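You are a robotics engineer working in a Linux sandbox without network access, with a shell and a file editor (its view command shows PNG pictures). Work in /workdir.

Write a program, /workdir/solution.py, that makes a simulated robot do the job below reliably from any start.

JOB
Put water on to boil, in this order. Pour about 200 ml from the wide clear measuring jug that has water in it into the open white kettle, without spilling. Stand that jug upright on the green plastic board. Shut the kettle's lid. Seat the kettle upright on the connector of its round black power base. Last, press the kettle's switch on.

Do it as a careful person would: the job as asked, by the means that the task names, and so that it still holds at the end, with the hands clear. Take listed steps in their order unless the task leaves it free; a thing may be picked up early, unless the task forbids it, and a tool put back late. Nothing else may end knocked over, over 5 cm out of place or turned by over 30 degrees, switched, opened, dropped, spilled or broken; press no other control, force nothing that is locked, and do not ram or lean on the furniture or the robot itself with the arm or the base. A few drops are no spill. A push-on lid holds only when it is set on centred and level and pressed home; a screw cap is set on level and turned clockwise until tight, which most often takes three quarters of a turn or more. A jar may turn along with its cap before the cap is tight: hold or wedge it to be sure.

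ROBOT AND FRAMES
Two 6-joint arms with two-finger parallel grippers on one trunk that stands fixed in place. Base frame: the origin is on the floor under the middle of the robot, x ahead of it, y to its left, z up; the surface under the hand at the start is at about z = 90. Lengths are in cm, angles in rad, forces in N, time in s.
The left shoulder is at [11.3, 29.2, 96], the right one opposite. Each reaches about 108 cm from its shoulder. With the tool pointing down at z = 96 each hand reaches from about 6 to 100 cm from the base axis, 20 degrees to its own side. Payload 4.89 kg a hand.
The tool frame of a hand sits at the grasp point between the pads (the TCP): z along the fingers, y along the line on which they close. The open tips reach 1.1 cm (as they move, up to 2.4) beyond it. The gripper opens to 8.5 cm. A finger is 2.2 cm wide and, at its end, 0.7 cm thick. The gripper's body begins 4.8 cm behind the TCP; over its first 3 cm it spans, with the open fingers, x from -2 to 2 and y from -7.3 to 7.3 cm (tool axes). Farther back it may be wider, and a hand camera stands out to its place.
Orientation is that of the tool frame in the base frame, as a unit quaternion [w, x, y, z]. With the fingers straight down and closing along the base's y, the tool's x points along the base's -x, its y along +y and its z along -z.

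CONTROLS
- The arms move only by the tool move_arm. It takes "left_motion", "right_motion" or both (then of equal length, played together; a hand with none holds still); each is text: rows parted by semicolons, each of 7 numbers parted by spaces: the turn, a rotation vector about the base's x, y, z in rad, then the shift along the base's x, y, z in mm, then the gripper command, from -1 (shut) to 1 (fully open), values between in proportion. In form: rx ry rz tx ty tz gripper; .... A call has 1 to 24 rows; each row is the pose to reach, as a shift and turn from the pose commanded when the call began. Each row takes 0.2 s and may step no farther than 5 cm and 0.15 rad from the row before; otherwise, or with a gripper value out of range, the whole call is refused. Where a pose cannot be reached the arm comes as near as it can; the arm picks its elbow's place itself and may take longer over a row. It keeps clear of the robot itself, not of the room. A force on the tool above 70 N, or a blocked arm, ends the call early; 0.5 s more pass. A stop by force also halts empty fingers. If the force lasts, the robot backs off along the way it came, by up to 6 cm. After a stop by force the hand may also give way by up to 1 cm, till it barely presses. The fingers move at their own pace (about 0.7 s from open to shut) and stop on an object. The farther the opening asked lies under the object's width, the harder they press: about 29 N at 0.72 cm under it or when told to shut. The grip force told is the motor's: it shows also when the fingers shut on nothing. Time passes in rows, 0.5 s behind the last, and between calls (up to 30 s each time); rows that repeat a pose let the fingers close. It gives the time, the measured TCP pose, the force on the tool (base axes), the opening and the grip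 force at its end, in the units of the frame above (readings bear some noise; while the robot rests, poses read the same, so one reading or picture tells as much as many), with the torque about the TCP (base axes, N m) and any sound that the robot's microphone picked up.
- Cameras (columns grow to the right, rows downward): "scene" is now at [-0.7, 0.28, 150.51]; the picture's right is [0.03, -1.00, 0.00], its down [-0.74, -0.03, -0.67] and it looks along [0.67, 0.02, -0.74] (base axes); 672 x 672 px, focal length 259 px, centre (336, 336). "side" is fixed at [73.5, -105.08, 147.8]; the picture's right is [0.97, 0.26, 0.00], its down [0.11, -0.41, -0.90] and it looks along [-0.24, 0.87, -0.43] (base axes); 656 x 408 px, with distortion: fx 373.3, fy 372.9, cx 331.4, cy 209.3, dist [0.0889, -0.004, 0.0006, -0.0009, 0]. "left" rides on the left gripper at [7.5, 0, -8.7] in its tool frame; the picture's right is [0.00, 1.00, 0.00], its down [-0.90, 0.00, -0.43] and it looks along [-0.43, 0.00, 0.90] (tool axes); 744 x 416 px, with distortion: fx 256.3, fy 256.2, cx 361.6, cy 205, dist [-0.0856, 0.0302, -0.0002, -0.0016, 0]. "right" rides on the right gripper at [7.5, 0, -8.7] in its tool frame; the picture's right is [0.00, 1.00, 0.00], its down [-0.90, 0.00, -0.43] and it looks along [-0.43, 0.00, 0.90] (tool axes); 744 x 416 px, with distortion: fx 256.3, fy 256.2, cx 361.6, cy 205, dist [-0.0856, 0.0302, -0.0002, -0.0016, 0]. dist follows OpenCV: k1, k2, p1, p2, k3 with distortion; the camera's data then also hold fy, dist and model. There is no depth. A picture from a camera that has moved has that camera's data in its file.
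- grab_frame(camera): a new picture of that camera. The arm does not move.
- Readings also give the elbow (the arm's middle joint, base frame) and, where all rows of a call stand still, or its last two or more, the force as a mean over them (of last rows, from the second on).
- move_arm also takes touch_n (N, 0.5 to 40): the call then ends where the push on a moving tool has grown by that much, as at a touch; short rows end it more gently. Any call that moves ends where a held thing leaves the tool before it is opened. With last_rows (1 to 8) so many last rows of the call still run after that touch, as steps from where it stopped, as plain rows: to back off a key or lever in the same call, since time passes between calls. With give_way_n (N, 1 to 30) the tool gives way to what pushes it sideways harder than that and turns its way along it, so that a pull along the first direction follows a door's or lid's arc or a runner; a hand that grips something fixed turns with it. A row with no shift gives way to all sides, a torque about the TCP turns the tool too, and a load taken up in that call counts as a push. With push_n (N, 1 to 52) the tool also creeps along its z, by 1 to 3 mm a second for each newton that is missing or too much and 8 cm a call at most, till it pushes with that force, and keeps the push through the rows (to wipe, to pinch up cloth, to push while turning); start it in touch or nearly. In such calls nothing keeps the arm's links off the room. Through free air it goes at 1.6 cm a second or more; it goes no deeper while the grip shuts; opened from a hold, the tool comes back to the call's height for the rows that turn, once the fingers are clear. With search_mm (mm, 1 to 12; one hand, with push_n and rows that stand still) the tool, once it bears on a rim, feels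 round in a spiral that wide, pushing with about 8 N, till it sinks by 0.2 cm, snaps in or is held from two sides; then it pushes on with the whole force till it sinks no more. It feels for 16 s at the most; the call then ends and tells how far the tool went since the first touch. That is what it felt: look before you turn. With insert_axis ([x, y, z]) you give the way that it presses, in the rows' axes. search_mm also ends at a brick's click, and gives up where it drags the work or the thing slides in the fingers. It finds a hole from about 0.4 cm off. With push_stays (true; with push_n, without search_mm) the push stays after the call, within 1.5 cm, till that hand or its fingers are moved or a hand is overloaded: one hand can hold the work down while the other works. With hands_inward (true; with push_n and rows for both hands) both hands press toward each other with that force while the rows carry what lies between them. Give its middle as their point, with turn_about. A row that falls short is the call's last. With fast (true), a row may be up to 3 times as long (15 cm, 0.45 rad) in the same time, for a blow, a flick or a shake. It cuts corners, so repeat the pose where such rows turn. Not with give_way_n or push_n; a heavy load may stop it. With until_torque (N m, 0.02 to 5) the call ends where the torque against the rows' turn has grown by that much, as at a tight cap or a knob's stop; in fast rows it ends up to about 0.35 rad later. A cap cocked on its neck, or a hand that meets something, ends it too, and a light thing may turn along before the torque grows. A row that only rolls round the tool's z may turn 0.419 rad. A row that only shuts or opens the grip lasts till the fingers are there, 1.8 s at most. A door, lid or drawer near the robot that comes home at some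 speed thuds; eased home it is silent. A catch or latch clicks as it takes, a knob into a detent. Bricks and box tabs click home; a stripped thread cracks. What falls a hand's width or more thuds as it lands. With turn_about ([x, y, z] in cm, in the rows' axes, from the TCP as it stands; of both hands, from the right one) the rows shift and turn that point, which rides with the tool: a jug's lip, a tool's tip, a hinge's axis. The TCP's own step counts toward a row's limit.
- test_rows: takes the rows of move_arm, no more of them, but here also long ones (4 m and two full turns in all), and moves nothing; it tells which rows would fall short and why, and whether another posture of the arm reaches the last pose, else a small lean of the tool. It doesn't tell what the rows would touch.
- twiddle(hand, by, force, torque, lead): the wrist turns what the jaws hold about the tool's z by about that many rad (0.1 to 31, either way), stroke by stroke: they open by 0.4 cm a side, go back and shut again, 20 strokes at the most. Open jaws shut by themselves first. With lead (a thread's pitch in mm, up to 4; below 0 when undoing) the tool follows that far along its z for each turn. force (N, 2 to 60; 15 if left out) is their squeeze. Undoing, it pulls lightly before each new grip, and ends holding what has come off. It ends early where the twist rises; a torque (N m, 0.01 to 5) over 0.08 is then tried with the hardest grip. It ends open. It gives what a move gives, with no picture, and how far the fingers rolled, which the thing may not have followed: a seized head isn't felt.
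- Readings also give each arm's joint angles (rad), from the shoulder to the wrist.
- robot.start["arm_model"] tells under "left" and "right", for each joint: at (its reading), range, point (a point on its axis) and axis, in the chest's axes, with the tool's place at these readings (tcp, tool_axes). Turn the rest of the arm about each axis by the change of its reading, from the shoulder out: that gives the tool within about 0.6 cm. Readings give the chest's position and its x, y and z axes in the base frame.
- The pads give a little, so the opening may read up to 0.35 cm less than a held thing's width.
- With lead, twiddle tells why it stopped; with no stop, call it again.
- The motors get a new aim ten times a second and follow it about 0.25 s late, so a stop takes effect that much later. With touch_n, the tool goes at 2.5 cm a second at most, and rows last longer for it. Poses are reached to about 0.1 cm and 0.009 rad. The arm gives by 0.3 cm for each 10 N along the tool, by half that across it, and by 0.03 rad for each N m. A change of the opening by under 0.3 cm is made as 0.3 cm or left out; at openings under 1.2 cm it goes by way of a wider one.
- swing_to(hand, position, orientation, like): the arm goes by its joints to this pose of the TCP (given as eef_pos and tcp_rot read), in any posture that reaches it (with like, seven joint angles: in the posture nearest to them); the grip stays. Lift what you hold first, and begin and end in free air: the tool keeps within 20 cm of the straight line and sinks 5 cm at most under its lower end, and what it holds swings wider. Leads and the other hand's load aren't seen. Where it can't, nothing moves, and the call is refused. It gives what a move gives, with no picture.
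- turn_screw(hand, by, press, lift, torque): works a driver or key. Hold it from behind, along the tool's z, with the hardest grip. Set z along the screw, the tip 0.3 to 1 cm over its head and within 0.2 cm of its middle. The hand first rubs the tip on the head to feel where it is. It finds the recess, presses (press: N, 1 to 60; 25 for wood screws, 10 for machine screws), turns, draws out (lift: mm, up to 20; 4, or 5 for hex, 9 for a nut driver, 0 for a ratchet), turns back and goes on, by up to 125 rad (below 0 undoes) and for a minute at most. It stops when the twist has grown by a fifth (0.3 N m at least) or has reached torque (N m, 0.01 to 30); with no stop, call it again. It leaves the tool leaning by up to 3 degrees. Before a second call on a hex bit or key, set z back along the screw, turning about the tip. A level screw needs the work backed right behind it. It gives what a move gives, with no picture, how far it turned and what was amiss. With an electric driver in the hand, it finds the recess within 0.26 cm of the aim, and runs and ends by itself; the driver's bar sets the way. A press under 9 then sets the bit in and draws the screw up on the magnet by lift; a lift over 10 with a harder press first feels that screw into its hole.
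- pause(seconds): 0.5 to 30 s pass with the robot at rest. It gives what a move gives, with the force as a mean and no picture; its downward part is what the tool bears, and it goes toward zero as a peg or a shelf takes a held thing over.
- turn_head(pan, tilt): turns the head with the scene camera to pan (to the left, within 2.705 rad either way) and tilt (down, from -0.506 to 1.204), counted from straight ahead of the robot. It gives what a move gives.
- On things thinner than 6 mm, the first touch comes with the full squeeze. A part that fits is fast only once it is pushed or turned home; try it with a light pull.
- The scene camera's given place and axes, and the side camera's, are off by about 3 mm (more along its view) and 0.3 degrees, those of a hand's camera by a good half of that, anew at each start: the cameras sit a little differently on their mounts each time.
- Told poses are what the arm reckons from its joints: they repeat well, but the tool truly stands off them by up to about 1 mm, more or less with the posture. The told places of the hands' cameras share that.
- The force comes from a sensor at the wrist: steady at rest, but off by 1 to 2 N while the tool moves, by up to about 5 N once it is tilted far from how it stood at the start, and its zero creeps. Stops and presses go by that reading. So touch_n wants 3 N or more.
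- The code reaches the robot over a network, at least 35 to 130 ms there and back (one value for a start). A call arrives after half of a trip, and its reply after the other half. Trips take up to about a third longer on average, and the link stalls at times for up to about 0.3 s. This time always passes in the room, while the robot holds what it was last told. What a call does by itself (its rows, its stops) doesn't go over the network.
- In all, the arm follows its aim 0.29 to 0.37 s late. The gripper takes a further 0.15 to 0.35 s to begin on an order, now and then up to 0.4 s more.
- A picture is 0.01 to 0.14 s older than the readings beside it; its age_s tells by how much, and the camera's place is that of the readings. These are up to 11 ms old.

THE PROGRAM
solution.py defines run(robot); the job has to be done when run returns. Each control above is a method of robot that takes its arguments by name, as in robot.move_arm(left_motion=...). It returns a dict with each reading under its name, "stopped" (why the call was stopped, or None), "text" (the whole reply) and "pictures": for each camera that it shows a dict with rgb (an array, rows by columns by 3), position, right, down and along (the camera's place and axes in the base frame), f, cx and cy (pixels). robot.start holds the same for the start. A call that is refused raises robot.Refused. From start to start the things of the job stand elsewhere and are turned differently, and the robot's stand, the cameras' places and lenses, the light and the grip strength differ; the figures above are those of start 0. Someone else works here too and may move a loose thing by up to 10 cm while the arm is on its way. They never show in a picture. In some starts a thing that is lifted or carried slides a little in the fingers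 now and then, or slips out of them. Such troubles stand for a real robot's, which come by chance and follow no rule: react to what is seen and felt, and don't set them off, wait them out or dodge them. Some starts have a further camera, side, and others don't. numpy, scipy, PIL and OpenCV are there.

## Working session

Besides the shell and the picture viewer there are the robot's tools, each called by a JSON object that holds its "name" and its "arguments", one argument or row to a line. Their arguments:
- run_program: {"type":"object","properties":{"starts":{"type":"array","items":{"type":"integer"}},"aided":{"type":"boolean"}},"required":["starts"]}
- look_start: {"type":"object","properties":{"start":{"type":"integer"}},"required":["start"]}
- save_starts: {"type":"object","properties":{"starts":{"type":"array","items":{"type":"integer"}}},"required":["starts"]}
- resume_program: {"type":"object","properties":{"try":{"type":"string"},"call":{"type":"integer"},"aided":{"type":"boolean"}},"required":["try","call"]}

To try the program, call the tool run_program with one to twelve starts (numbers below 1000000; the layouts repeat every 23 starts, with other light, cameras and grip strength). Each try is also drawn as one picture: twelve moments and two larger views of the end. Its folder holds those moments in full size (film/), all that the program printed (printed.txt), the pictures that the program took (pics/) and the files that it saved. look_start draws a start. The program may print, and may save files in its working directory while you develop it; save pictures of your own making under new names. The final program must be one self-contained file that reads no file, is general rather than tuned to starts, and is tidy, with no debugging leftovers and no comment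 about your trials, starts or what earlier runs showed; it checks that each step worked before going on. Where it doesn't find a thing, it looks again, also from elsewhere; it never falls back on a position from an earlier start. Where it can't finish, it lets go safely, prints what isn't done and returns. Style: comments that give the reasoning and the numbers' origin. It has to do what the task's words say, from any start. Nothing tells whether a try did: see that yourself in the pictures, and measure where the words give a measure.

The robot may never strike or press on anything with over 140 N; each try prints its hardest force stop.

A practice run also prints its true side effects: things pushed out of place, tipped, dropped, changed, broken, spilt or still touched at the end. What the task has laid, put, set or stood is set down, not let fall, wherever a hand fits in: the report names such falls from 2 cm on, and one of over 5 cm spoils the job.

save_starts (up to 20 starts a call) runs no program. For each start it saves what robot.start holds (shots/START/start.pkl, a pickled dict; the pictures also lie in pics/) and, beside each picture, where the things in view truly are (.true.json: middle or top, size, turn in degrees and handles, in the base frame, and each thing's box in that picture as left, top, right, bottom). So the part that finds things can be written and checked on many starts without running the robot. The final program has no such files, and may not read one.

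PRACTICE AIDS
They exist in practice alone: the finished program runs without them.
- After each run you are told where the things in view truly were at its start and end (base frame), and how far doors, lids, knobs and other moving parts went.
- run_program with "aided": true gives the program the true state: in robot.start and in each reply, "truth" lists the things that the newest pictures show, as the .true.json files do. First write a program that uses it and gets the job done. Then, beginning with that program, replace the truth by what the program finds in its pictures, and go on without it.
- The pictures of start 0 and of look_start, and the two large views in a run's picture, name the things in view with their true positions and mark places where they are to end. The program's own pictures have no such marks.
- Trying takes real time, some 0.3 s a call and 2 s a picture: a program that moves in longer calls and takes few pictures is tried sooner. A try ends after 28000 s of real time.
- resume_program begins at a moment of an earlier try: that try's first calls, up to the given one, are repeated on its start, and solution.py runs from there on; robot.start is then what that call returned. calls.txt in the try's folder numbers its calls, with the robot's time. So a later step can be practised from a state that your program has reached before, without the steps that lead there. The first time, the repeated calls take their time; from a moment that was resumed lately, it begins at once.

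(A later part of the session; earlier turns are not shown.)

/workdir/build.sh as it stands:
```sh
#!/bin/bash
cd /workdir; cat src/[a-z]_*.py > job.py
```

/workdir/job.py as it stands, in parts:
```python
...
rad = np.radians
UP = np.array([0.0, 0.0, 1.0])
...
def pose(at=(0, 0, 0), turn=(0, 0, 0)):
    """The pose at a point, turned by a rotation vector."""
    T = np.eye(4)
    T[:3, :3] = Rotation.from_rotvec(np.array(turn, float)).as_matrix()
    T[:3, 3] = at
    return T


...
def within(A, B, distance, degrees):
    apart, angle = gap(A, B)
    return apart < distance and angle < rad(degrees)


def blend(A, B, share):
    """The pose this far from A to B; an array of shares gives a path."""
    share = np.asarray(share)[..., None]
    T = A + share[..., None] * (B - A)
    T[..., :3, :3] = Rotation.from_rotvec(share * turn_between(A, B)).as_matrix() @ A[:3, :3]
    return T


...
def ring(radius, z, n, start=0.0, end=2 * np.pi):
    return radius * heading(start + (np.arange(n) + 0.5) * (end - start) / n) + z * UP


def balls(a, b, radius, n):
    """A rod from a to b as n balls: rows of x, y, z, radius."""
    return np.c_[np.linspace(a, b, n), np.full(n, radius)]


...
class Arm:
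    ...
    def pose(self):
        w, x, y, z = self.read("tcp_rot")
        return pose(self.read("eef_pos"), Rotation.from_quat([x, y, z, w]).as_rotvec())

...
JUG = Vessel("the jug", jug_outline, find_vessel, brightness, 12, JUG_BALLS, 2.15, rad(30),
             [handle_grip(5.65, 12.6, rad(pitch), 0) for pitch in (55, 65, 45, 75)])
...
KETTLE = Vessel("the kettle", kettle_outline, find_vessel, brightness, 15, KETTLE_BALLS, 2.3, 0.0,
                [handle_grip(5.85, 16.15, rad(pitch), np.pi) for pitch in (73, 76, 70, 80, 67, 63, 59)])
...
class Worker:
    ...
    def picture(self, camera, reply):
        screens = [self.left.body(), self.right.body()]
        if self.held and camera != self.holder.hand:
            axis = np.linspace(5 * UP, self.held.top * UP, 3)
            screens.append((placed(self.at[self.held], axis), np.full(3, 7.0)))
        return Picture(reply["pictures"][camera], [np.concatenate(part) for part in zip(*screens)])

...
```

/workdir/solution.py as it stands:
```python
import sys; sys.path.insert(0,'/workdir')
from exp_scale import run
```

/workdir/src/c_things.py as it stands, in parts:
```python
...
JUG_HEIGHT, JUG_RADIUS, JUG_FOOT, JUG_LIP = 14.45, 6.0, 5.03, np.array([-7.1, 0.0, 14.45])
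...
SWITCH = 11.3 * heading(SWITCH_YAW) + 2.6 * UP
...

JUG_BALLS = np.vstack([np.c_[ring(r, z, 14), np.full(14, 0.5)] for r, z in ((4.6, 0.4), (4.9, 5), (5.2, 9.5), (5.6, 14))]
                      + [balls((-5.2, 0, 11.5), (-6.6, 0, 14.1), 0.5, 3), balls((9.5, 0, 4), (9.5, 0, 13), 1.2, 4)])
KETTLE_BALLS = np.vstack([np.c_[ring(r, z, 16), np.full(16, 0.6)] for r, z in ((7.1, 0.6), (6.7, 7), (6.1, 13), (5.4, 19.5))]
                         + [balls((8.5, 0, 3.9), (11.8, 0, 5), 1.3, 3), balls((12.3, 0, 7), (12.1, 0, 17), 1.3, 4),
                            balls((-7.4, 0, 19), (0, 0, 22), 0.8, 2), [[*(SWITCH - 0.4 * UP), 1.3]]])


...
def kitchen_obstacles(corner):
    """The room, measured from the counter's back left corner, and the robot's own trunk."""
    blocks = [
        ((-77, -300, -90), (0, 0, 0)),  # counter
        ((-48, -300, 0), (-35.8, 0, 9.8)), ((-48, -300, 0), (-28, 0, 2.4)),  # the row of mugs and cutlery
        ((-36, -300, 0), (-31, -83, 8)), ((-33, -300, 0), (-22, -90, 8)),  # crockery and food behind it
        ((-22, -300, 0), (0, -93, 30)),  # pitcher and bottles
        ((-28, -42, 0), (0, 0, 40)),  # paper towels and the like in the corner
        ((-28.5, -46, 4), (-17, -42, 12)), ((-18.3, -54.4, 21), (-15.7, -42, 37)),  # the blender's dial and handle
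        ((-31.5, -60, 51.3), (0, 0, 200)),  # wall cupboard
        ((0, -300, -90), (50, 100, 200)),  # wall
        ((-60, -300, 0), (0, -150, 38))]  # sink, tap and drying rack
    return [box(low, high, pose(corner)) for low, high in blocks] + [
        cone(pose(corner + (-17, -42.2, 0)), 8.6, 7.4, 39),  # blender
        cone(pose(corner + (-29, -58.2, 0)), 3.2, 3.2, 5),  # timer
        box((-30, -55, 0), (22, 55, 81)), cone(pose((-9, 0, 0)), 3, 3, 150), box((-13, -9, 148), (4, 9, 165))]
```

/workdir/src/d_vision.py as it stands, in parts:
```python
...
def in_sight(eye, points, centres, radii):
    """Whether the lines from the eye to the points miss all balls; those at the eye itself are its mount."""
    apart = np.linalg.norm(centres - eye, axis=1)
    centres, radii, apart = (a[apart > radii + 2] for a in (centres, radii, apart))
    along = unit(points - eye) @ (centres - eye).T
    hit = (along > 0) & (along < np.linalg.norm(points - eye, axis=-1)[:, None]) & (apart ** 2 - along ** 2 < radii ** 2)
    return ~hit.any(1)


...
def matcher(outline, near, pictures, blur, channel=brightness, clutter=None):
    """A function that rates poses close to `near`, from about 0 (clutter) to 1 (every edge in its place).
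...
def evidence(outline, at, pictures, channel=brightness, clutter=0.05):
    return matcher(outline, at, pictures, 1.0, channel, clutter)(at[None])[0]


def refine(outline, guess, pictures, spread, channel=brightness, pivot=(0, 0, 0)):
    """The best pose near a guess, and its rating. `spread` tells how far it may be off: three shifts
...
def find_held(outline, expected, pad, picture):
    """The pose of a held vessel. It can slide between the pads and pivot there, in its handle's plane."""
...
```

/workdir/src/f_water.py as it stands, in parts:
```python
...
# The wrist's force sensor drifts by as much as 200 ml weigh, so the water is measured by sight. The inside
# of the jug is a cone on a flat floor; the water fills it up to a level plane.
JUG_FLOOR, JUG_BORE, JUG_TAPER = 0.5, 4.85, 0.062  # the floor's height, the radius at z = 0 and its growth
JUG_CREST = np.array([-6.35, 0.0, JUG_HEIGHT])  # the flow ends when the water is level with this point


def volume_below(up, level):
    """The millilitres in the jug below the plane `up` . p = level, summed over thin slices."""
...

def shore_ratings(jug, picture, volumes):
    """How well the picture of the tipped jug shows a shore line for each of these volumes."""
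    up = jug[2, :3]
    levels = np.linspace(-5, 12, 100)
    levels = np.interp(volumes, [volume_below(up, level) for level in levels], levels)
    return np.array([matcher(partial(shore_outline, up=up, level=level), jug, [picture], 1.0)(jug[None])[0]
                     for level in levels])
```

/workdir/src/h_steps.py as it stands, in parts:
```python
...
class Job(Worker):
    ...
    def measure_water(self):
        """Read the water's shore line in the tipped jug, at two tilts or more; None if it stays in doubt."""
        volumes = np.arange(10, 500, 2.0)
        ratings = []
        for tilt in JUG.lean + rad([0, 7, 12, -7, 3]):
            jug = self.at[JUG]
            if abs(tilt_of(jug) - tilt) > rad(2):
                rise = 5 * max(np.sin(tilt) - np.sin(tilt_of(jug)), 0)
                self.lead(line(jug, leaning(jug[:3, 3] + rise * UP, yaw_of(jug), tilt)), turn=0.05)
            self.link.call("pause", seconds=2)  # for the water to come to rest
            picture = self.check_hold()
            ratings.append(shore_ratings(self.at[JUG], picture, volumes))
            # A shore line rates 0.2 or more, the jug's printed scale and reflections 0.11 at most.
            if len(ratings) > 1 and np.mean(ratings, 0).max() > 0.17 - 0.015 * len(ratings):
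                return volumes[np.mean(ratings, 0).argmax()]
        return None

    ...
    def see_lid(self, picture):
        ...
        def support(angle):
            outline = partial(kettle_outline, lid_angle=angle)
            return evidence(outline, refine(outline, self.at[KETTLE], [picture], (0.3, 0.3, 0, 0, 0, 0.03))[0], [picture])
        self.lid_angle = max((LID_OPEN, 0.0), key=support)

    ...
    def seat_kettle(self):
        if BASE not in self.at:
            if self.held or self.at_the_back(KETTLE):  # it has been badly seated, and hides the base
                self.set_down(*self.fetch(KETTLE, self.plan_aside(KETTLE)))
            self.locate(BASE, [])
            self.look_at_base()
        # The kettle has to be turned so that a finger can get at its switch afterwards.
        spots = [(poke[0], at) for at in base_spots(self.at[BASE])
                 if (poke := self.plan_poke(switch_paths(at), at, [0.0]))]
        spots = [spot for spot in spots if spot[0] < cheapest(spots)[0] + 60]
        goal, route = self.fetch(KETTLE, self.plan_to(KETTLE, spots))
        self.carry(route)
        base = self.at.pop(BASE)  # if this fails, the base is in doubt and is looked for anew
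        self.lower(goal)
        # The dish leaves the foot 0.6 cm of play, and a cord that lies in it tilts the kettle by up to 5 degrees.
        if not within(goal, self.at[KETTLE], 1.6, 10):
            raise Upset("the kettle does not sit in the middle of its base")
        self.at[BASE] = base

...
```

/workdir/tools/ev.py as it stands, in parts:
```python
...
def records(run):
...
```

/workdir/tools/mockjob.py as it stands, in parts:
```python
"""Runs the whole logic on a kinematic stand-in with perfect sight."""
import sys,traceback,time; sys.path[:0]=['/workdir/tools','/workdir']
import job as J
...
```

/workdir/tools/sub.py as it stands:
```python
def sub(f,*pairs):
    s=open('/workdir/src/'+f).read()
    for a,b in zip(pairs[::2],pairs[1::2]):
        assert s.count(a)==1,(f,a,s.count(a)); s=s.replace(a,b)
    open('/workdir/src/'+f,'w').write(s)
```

```bash
cd /workdir; cat > /tmp/p.py <<'E'
import sys; sys.path.insert(0,'/workdir/tools')
from sub import sub
sub('c_things.py',
"""        ((-31.5, -60, 51.3), (0, 0, 200)),  # wall cupboard
""","""        ((-33.5, -60, 51.3), (0, 0, 200)), ((-37.5, -38, 54), (0, -22, 90)),  # wall cupboard, its handles
""",
"""JUG_BALLS = np.vstack([np.c_[ring(r, z, 14), np.full(14, 0.5)] for r, z in ((4.6, 0.4), (4.9, 5), (5.2, 9.5), (5.6, 14))]
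                      + [balls((-5.2, 0, 11.5), (-6.6, 0, 14.1), 0.5, 3), balls((9.5, 0, 4), (9.5, 0, 13), 1.2, 4)])
KETTLE_BALLS = np.vstack([np.c_[ring(r, z, 16), np.full(16, 0.6)] for r, z in ((7.1, 0.6), (6.7, 7), (6.1, 13), (5.4, 19.5))]
                         + [balls((8.5, 0, 3.9), (11.8, 0, 5), 1.3, 3), balls((12.3, 0, 7), (12.1, 0, 17), 1.3, 4),
                            balls((-7.4, 0, 19), (0, 0, 22), 0.8, 2), [[*(SWITCH - 0.4 * UP), 1.3]]])
""","""# A carried vessel as balls: rings round its body, then its spout, its handle and so on.
JUG_BALLS = np.vstack([
    *(np.c_[ring(r, z, 14), np.full(14, 0.5)] for r, z in ((4.6, 0.4), (4.9, 5), (5.2, 9.5), (5.6, 14))),
    balls((-5.2, 0, 11.5), (-6.6, 0, 14.1), 0.5, 3), balls((9.5, 0, 4), (9.5, 0, 13), 1.2, 4)])
KETTLE_BALLS = np.vstack([
    *(np.c_[ring(r, z, 16), np.full(16, 0.6)] for r, z in ((7.1, 0.6), (6.7, 7), (6.1, 13), (5.4, 19.5))),
    balls((-7.4, 0, 19), (0, 0, 22), 0.8, 2), balls((8.5, 0, 3.9), (11.8, 0, 5), 1.3, 3),
    balls((12.3, 0, 7), (12.1, 0, 17), 1.3, 4), [[*(SWITCH - 0.4 * UP), 1.3]]])
""")
sub('d_vision.py',
"""    hit = (along > 0) & (along < np.linalg.norm(points - eye, axis=-1)[:, None]) & (apart ** 2 - along ** 2 < radii ** 2)
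    return ~hit.any(1)
""","""    between = (along > 0) & (along < np.linalg.norm(points - eye, axis=-1)[:, None])
    return ~(between & (apart ** 2 - along ** 2 < radii ** 2)).any(1)
""")
sub('f_water.py',
"""# of the jug is a cone on a flat floor; the water fills it up to a level plane.
""","""# of the jug is a cone on a flat floor; the water fills it up to a level plane. Volumes worked out from
# these sizes agree with a kitchen scale within about 5 ml.
""",
"""def shore_ratings(jug, picture, volumes):
    \"\"\"How well the picture of the tipped jug shows a shore line for each of these volumes.\"\"\"
    up = jug[2, :3]
    levels = np.linspace(-5, 12, 100)
    levels = np.interp(volumes, [volume_below(up, level) for level in levels], levels)
    return np.array([matcher(partial(shore_outline, up=up, level=level), jug, [picture], 1.0)(jug[None])[0]
                     for level in levels])
""","""def shore_ratings(jug, picture):
    \"\"\"How well the picture of the tipped jug shows a shore line for each of the VOLUMES.\"\"\"
    # One pixel makes 13 ml, so the jug's pose has to come from this very picture.
    jug = refine(jug_outline, jug, [picture], (0.2, 0.1, 0.2, 0.01, 0.015, 0.01), pivot=JUG_HEIGHT * UP)[0]
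    up = jug[2, :3]
    levels = np.linspace(-5, 12, 100)
    levels = np.interp(VOLUMES, [volume_below(up, level) for level in levels], levels)
    return np.array([matcher(partial(shore_outline, up=up, level=level), jug, [picture], 1.0)(jug[None])[0]
                     for level in levels])


def volume_shown(ratings):
    \"\"\"The shore is a thin dark line, so it may give two peaks; the outer one is where the water ends.\"\"\"
    peaks = ratings >= np.maximum(np.roll(ratings, 1), np.roll(ratings, -1))
    return VOLUMES[peaks & (ratings > 0.9 * ratings.max())].max()
""",
"""JUG_CREST = np.array([-6.35, 0.0, JUG_HEIGHT])  # the flow ends when the water is level with this point
""","""JUG_CREST = np.array([-6.35, 0.0, JUG_HEIGHT])  # the flow ends when the water is level with this point
VOLUMES = np.arange(10, 500, 2.0)  # the millilitres that are tried against a picture
""")
sub('h_steps.py',
"""at two tilts or more; None if it stays in doubt.\"\"\"
        volumes = np.arange(10, 500, 2.0)
        ratings = []
        for tilt in JUG.lean + rad([0, 7, 12, -7, 3]):""","""at three tilts or more; None if it stays in doubt.\"\"\"
        ratings = []
        for tilt in JUG.lean + rad([0, 7, 3.5, 11, -7]):""",
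"""shore_ratings(self.at[JUG], picture, volumes))
            # A shore line rates 0.2 or more, the jug's printed scale and reflections 0.11 at most.
            if len(ratings) > 1 and np.mean(ratings, 0).max() > 0.17 - 0.015 * len(ratings):
                return volumes[np.mean(ratings, 0).argmax()]
""","""shore_ratings(self.at[JUG], picture))
            # A shore line mostly rates 0.3, the jug's printed scale and reflections below 0.15.
            if len(ratings) > 2 and np.mean(ratings, 0).max() > 0.27 - 0.03 * len(ratings):
                return volume_shown(np.mean(ratings, 0))
""",
"""            return evidence(outline, refine(outline, self.at[KETTLE], [picture], (0.3, 0.3, 0, 0, 0, 0.03))[0], [picture])
""","""            kettle = refine(outline, self.at[KETTLE], [picture], (0.3, 0.3, 0, 0, 0, 0.03))[0]
            return evidence(outline, kettle, [picture])
""",
"and a cord that lies in it tilts the kettle by up to 5 degrees","and a cord that lies in it tilts the kettle by some degrees")
E
python /tmp/p.py; ./build.sh; awk 'length>120{print FILENAME":"FNR": "length}' src/*.py
cat > tools/wat.py <<'E'
import sys; sys.path[:0]=['/workdir/tools','/workdir']
from ev import *
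TRUE={'0':257,'6':254,'11':289}
for run in sys.argv[1:]:
    R={}
    for p,m in records(run):
        if m['held']!='the jug' or m['camera']=='scene' or m['by'][-1]!='check_hold': continue
        if m['by'][-2]=='carry' and m['by'][-3]!='pour' or m['by'][-2] in('take','tip_out'): continue
        tool=pose(m['r'][m['holder']+'_eef_pos'],Rotation.from_quat(np.roll(m['r'][m['holder']+'_tcp_rot'],-1)).as_rotvec())
        exp=tool@np.linalg.inv(m['grip']); own,r=find_held(jug_outline,exp,m['grip'][:3,3],p)
        R.setdefault(m['water'][0] is not None and m['water'][1]<m['water'][0],[]).append(shore_ratings(blend(exp,own,.5) if within(exp,own,.25,1.5) else own,p))
    print(run,TRUE.get(run.split('start')[1]),[(int(volume_shown(np.mean(r[:3],0))),np.mean(r[:3],0).max().round(2).item(),[int(volume_shown(c)) for c in r]) for r in R.values()])
E
OMP_NUM_THREADS=1 python tools/wat.py 020_start11 017_start11 020_start0 017_start13 017_start14 > /tmp/a.txt & OMP_NUM_THREADS=1 python tools/wat.py 020_start6 016_start0 016_start6 016_start13 017_start28 > /tmp/b.txt; wait; cat /tmp/a.txt /tmp/b.txt; cat tools/mockjob.py
```

```text
020_start11 289 [(292, 0.29, [288, 266, 294, 282, 286]), (64, 0.35, [64, 64])]
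017_start11 289 [(288, 0.39, [284, 284, 294, 288]), (76, 0.38, [76, 76])]
020_start0 257 [(254, 0.33, [256, 254, 244, 250, 254]), (46, 0.32, [46, 46])]
017_start13 None [(264, 0.4, [266, 264, 260, 264, 276]), (62, 0.35, [62, 62])]
017_start14 None [(252, 0.43, [252, 250, 254, 250]), (50, 0.32, [52, 46])]
020_start6 254 [(254, 0.4, [254, 250, 256, 258, 232]), (54, 0.32, [52, 54])]
016_start0 257 [(256, 0.4, [258, 256, 252, 258]), (56, 0.34, [56, 56])]
016_start6 254 [(252, 0.41, [248, 248, 258, 258]), (44, 0.26, [36, 44])]
016_start13 None [(268, 0.38, [266, 266, 274, 268, 270]), (68, 0.37, [72, 66])]
017_start28 None [(280, 0.37, [280, 276, 280, 280, 282]), (64, 0.35, [64, 64])]
"""Runs the whole logic on a kinematic stand-in with perfect sight."""
import sys,traceback,time; sys.path[:0]=['/workdir/tools','/workdir']
import job as J
from devlib import *
import truth as TR
def layout(s):
    T=TR.truth(s); b=T['plastic board']
    return true_pose(T,'measuring jug'),true_pose(T,'kettle'),np.r_[T['kettle base']['centre'][:2],90],upright((*b['centre'][:2],91.1),rad(b['yaw'])),true_corner(s)
def rnd(d):
    sh=np.r_[d.choice([-5,0,0,5],2),0]
    while 1:
        j=np.array([d.uniform(39,53),d.uniform(-14,18),90]); k=np.array([d.uniform(42,54),d.uniform(14,54),90])
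        if np.linalg.norm(j-k)>22: break
    return upright(j+sh,d.uniform(-np.pi,np.pi)),upright(k+sh,d.uniform(-np.pi,np.pi)),sh+[d.uniform(92,99),d.uniform(4,21),90],upright(sh+(d.uniform(44,49),d.uniform(-41,-34),91.1),rad(d.uniform(-100,-80))),sh+(110,84.2,90)
def callers(): return [f.name for f in traceback.extract_stack()]
class Mock:
    class Refused(Exception): pass
    def __init__(s,start):
        s.start=TR.load(start); s.r={k:v for k,v in s.start.items() if k!='pictures'}; s.n=0; s.pics=0
        s.P={h:forward(h,np.delete(s.r[h+'_joint angles'],2)[None])[0][0] for h in('left','right')}; s.minx=99
    def reply(s,dt):
        s.n+=1; s.r=dict(s.r); s.r.update(time=round(s.r['time']+dt,1),pictures={},stopped=None,text=''); return s.r
    def move_arm(s,left_motion=None,right_motion=None,**kw):
        h='left' if left_motion else 'right'; C=callers()
        rows=np.array([[float(x) for x in r.split()] for r in (left_motion or right_motion).split(';')]); assert len(rows)<=24
        P0=s.P[h]; path=[P0]
        for r in rows:
            T=pose(P0[:3,3]+r[3:6]/10,r[:3]); T[:3,:3]=T[:3,:3]@P0[:3,:3]; path.append(T)
        path=np.array(path); d,a=gap(path[:-1],path[1:]); assert d.max()<=5 and a.max()<=.15,(d.max(),a.max())
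        stop=kw.get('touch_n') and 'lower' in C[-7:]
        if stop: path[-1]=shifted(path[-1],(path[0][2,3]-1.2-path[-1][2,3])*UP)
        q=inverse(h,path[-1])
        if q is None: print('MOCK: unreachable',path[-1][:3,3],C[-7:-3]); q=np.delete(s.r[h+'_joint angles'],2)[None]
        r=s.reply(.2*len(rows)+.5); s.P[h]=path[-1]; x,y,z,w=Rotation.from_matrix(path[-1][:3,:3]).as_quat()
        width=(rows[-1,6]+1)*4.25
        if width<1 and ('take' in C or s.job.held): width=2.2
        r.update({h+'_eef_pos':list(path[-1][:3,3]),h+'_tcp_rot':[w,x,y,z],h+'_joint angles':list(np.insert(q[0],2,0)),h+'_gripper_width':width})
        if stop: r['stopped']='touch'
        return r
    def grab_frame(s,camera):
        r=s.reply(2); s.pics+=1; r['pictures']={camera:s.start['pictures'][camera]}; return r
    def pause(s,seconds):
        r=s.reply(seconds)
        if callers()[-4] in('shut_lid','press_switch'): r['text']='heard: click'
        return r
J.refine=lambda o,g,*a,**k:(g,.5)
J.evidence=lambda *a,**k:0
J.find_held=lambda o,e,*a:(e,.5)
class MJob(Job):
    def spot(s,thing,pictures,anywhere=False): return s.at.get(thing,s.true[thing])
    def take(s,v,arm,g): s.log.append(f'take {v.name[4:]} {arm.hand} {np.degrees(np.arcsin(-g[2,2])):.0f}{"^v"[int(g[2,0]<0)]}'); super().take(v,arm,g)
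    def carry(s,route,onto=None): s.log.append(f'to {route[-1,0,3]:.0f},{route[-1,1,3]:.0f} y{np.degrees(yaw_of(route[-1]))%360:.0f} n{len(route)} z{route[:,2,3].max():.0f} x{route[:,0,3].min():.0f}'); super().carry(route,onto)
    def plan_poke(s,*a):
        r=super().plan_poke(*a)
        if r and 'begin_poke' in callers(): s.log.append(f'poke {r[1].hand} {r[0]:.0f}')
        return r
    def look_from(s,arm,*a):
        r=super().look_from(arm,*a)
        if not r: s.log.append('noview '+arm.hand+' '+callers()[-3])
        return r
    def survey(s):
        for t in (KETTLE,JUG,BOARD): s.at[t]=s.true[t]
        s.park(s.right)
def test(start,l):
    m=Mock(start); j=m.job=MJob(m); j.log=[]
    j.true={JUG:l[0],KETTLE:l[1],BASE:pose(l[2]),BOARD:l[3]}; j.corner=l[4]
    J.shore_ratings=lambda jug,p,v:.3*np.exp(-((v-(j.water or 260))/8)**2)
    J.Job=lambda r:j; J.print=lambda t:j.log.append(t) if not t.startswith(('Poured','The kettle is on')) else None
    J.TRIES=3; J.run(m); return '; '.join(j.log)[:600],m.n,m.pics,m.r['time']
if __name__=='__main__':
    a=sys.argv[1:]
    L=[(i,0,rnd(np.random.default_rng(i))) for i in range(int(a[1]),int(a[2]))] if a[:1]==['r'] else [(s,s,layout(s)) for s in (list(map(int,a)) or [s for s in TR.starts() if s<23 or s==28])]
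    for n,s,l in L:
        t=time.time()
        try: o=test(s,l)
        except Exception: o=traceback.format_exc()
        print(n,np.round(l[0][:2,3]),round(np.degrees(yaw_of(l[0]))),np.round(l[1][:2,3]),round(np.degrees(yaw_of(l[1]))),o,round(time.time()-t),flush=True)
```

```bash
cd /workdir; python - <<'E'
import sys; sys.path.insert(0,'/workdir/tools')
from sub import sub
sub('f_water.py',"""level plane. Volumes worked out from
# these sizes agree with a kitchen scale within about 5 ml.
""","""level plane. Its sizes are taken from
# close pictures and checked by weighing.
""")
E
./build.sh; sed -i 's/J.shore_ratings=lambda jug,p,v:.3\*np.exp(-((v-/J.shore_ratings=lambda jug,p:.3*np.exp(-((VOLUMES-/' tools/mockjob.py; export OMP_NUM_THREADS=1; python tools/mockjob.py 0 1 2 3 4 28 6 9 10 11 > /tmp/a.txt & python tools/mockjob.py 13 14 15 16 17 18 19 20 21 22 > /tmp/b.txt; wait; cat /tmp/a.txt /tmp/b.txt
```

```text
0 [39.  4.] -85 [48. 34.] 110 ('take jug left 55^; to 48,13 y268 n10 z107 x39; to 44,-33 y150 n29 z107 x44; poke left 3; take kettle left 67v; to 99,18 y200 n32 z104 x48; poke left 10', 117, 47, 275.9) 15
1 [42.  2.] -33 [48. 22.] 94 ('take jug left 55^; to 49,0 y274 n13 z107 x42; to 44,-30 y150 n30 z107 x44; poke left 2; take kettle left 70v; to 97,12 y190 n30 z104 x48; poke left 5', 117, 47, 274.5) 14
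2 [41.  9.] -150 [45. 41.] -97 ('take jug left 45^; to 43,62 y94 n46 z107 x21; to 44,-36 y105 n54 z107 x43; poke left 1; take kettle left 70v; to 94,4 y190 n38 z104 x45; poke left 4', 141, 62, 336.0) 36
3 [49. 16.] -66 [46. 51.] 67 ('take jug left 55^; to 50,30 y280 n11 z107 x49; to 50,-29 y165 n32 z107 x50; poke left 3; take kettle left 70v; to 99,11 y180 n39 z104 x46; poke left 3', 118, 48, 279.3) 13
4 [ 51. -12.] 174 [50. 20.] 100 ('take jug left 45^; to 45,-1 y258 n18 z107 x45; to 54,-33 y150 n27 z107 x45; poke left 3; take kettle left 67v; to 98,4 y180 n31 z104 x50; poke left 3', 120, 49, 284.6) 16
28 [ 43. -15.] 171 [44. 25.] -36 ('take jug left 45^; to 30,41 y133 n60 z107 x26; to 46,-38 y105 n58 z107 x30; poke left 2; take kettle left 63v; to 99,16 y200 n32 z104 x44; poke left 21', 143, 63, 339.3) 22
6 [42. 13.] -18 [49. 41.] 179 ('take jug left 55^; to 67,29 y326 n16 z107 x42; to 44,-30 y45 n34 z107 x44; poke left 2; take kettle left 73v; to 93,11 y180 n34 z104 x49; poke left 3', 117, 47, 278.7) 15
9 [48.  1.] 164 [44. 34.] -84 ('take jug left 45^; to 38,54 y107 n56 z107 x38; to 48,-37 y105 n53 z107 x38; poke left 1; take kettle left 70v; to 98,8 y180 n35 z104 x44; poke left 9', 137, 61, 327.7) 30
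10 [46. -3.] -17 [46. 25.] -134 ('take jug left 75^; to 47,-3 y0 n7 z93 x46; take jug left 65^; to 66,33 y24 n22 z107 x47; to 47,40 y360 n21 z107 x47; take jug left 55^; to 49,-28 y60 n50 z107 x47; poke left 1; take kettle left 70v; to 98,14 y190 n31 z104 x46; poke left 10', 168, 69, 390.2) 33
11 [40. -6.] -38 [43. 14.] 166 ('take jug right 55^; to 57,-2 y313 n12 z107 x40; to 42,-41 y315 n26 z107 x42; poke left 3; take kettle left 70v; to 92,4 y190 n30 z104 x43; poke left 6', 115, 45, 274.1) 13
13 [49. -5.] 1 [43. 20.] -99 ('take jug left 65^; to 59,33 y37 n25 z107 x49; to 46,40 y30 n19 z107 x46; take jug left 55^; to 49,-28 y165 n53 z107 x46; poke left 1; take kettle left 70v; to 98,18 y200 n32 z104 x43; poke left 11', 151, 62, 355.2) 18
14 [45.  1.] -87 [49. 23.] -5 ('take jug left 55^; to 33,9 y219 n13 z107 x33; to 50,-30 y150 n26 z107 x33; poke left 3; take kettle left 73^; to 51,23 y330 n8 z93 x49; take kettle left 63v; to 103,18 y190 n29 z102 x51; poke left 21', 133, 52, 313.0) 11
15 [43. -8.] -79 [45. 35.] -84 ('take jug left 75^; to 46,-8 y240 n21 z95 x43; take jug left 45^; to 35,54 y118 n45 z107 x27; to 49,-37 y105 n54 z107 x35; poke left 1; take kettle left 73v; to 92,6 y180 n35 z104 x45; poke left 7', 161, 70, 379.8) 41
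16 [ 46. -14.] 95 [47. 24.] -166 ('take jug right 55^; to 46,-14 y60 n20 z96 x46; take jug left 65^; to 65,13 y330 n19 z107 x46; to 46,6 y330 n23 z107 x46; take jug right 55^; to 46,-43 y330 n33 z97 x46; poke left 3; take kettle left 70v; to 95,1 y180 n33 z104 x47; poke left 7', 171, 67, 406.7) 24
17 [39. -7.] 173 [46. 24.] -122 ('take jug left 55^; to 41,44 y102 n54 z107 x39; to 44,-32 y105 n47 z107 x41; poke left 1; take kettle left 73v; to 90,7 y200 n30 z104 x46; poke left 7', 138, 61, 327.6) 20
18 [46. -8.] -166 [42. 22.] 0 ('take jug left 45^; to 27,8 y224 n14 z107 x27; to 49,-33 y150 n27 z107 x27; poke left 3; take kettle left 73^; to 46,22 y30 n9 z93 x42; take kettle left 70v; to 96,4 y180 n32 z104 x46; poke left 6', 139, 55, 319.9) 19
19 [41.  0.] 2 [43. 46.] 73 ('take jug left 55^; to 49,26 y286 n17 z107 x41; to 49,-28 y45 n30 z107 x49; poke left 2; take kettle left 70v; to 95,6 y180 n39 z104 x43; poke left 3', 119, 48, 285.2) 13
20 [42. 15.] 121 [47. 39.] 111 ('take jug left 55^; to 47,18 y269 n40 z107 x42; to 49,-31 y120 n45 z107 x47; poke left 2; take kettle left 70v; to 98,26 y210 n31 z104 x47; poke left 21', 133, 57, 313.1) 13
21 [40. -3.] 43 [42. 43.] -18 ('take jug left 55^; to 26,57 y140 n30 z107 x25; to 44,-34 y90 n48 z107 x25; poke left 2; take kettle left 73v; to 96,21 y190 n34 z104 x42; poke left 12', 130, 55, 307.6) 19
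22 [46. -1.] 133 [48. 39.] 128 ('take jug left 55^; to 54,18 y286 n40 z107 x46; to 49,-28 y45 n29 z107 x49; poke left 2; take kettle left 70v; to 97,11 y190 n35 z104 x48; poke left 4', 127, 53, 303.1) 16
```

```bash
cd /workdir; ./build.sh; cp job.py solution.py; python -c "import solution"
```

```text
(no output)
```

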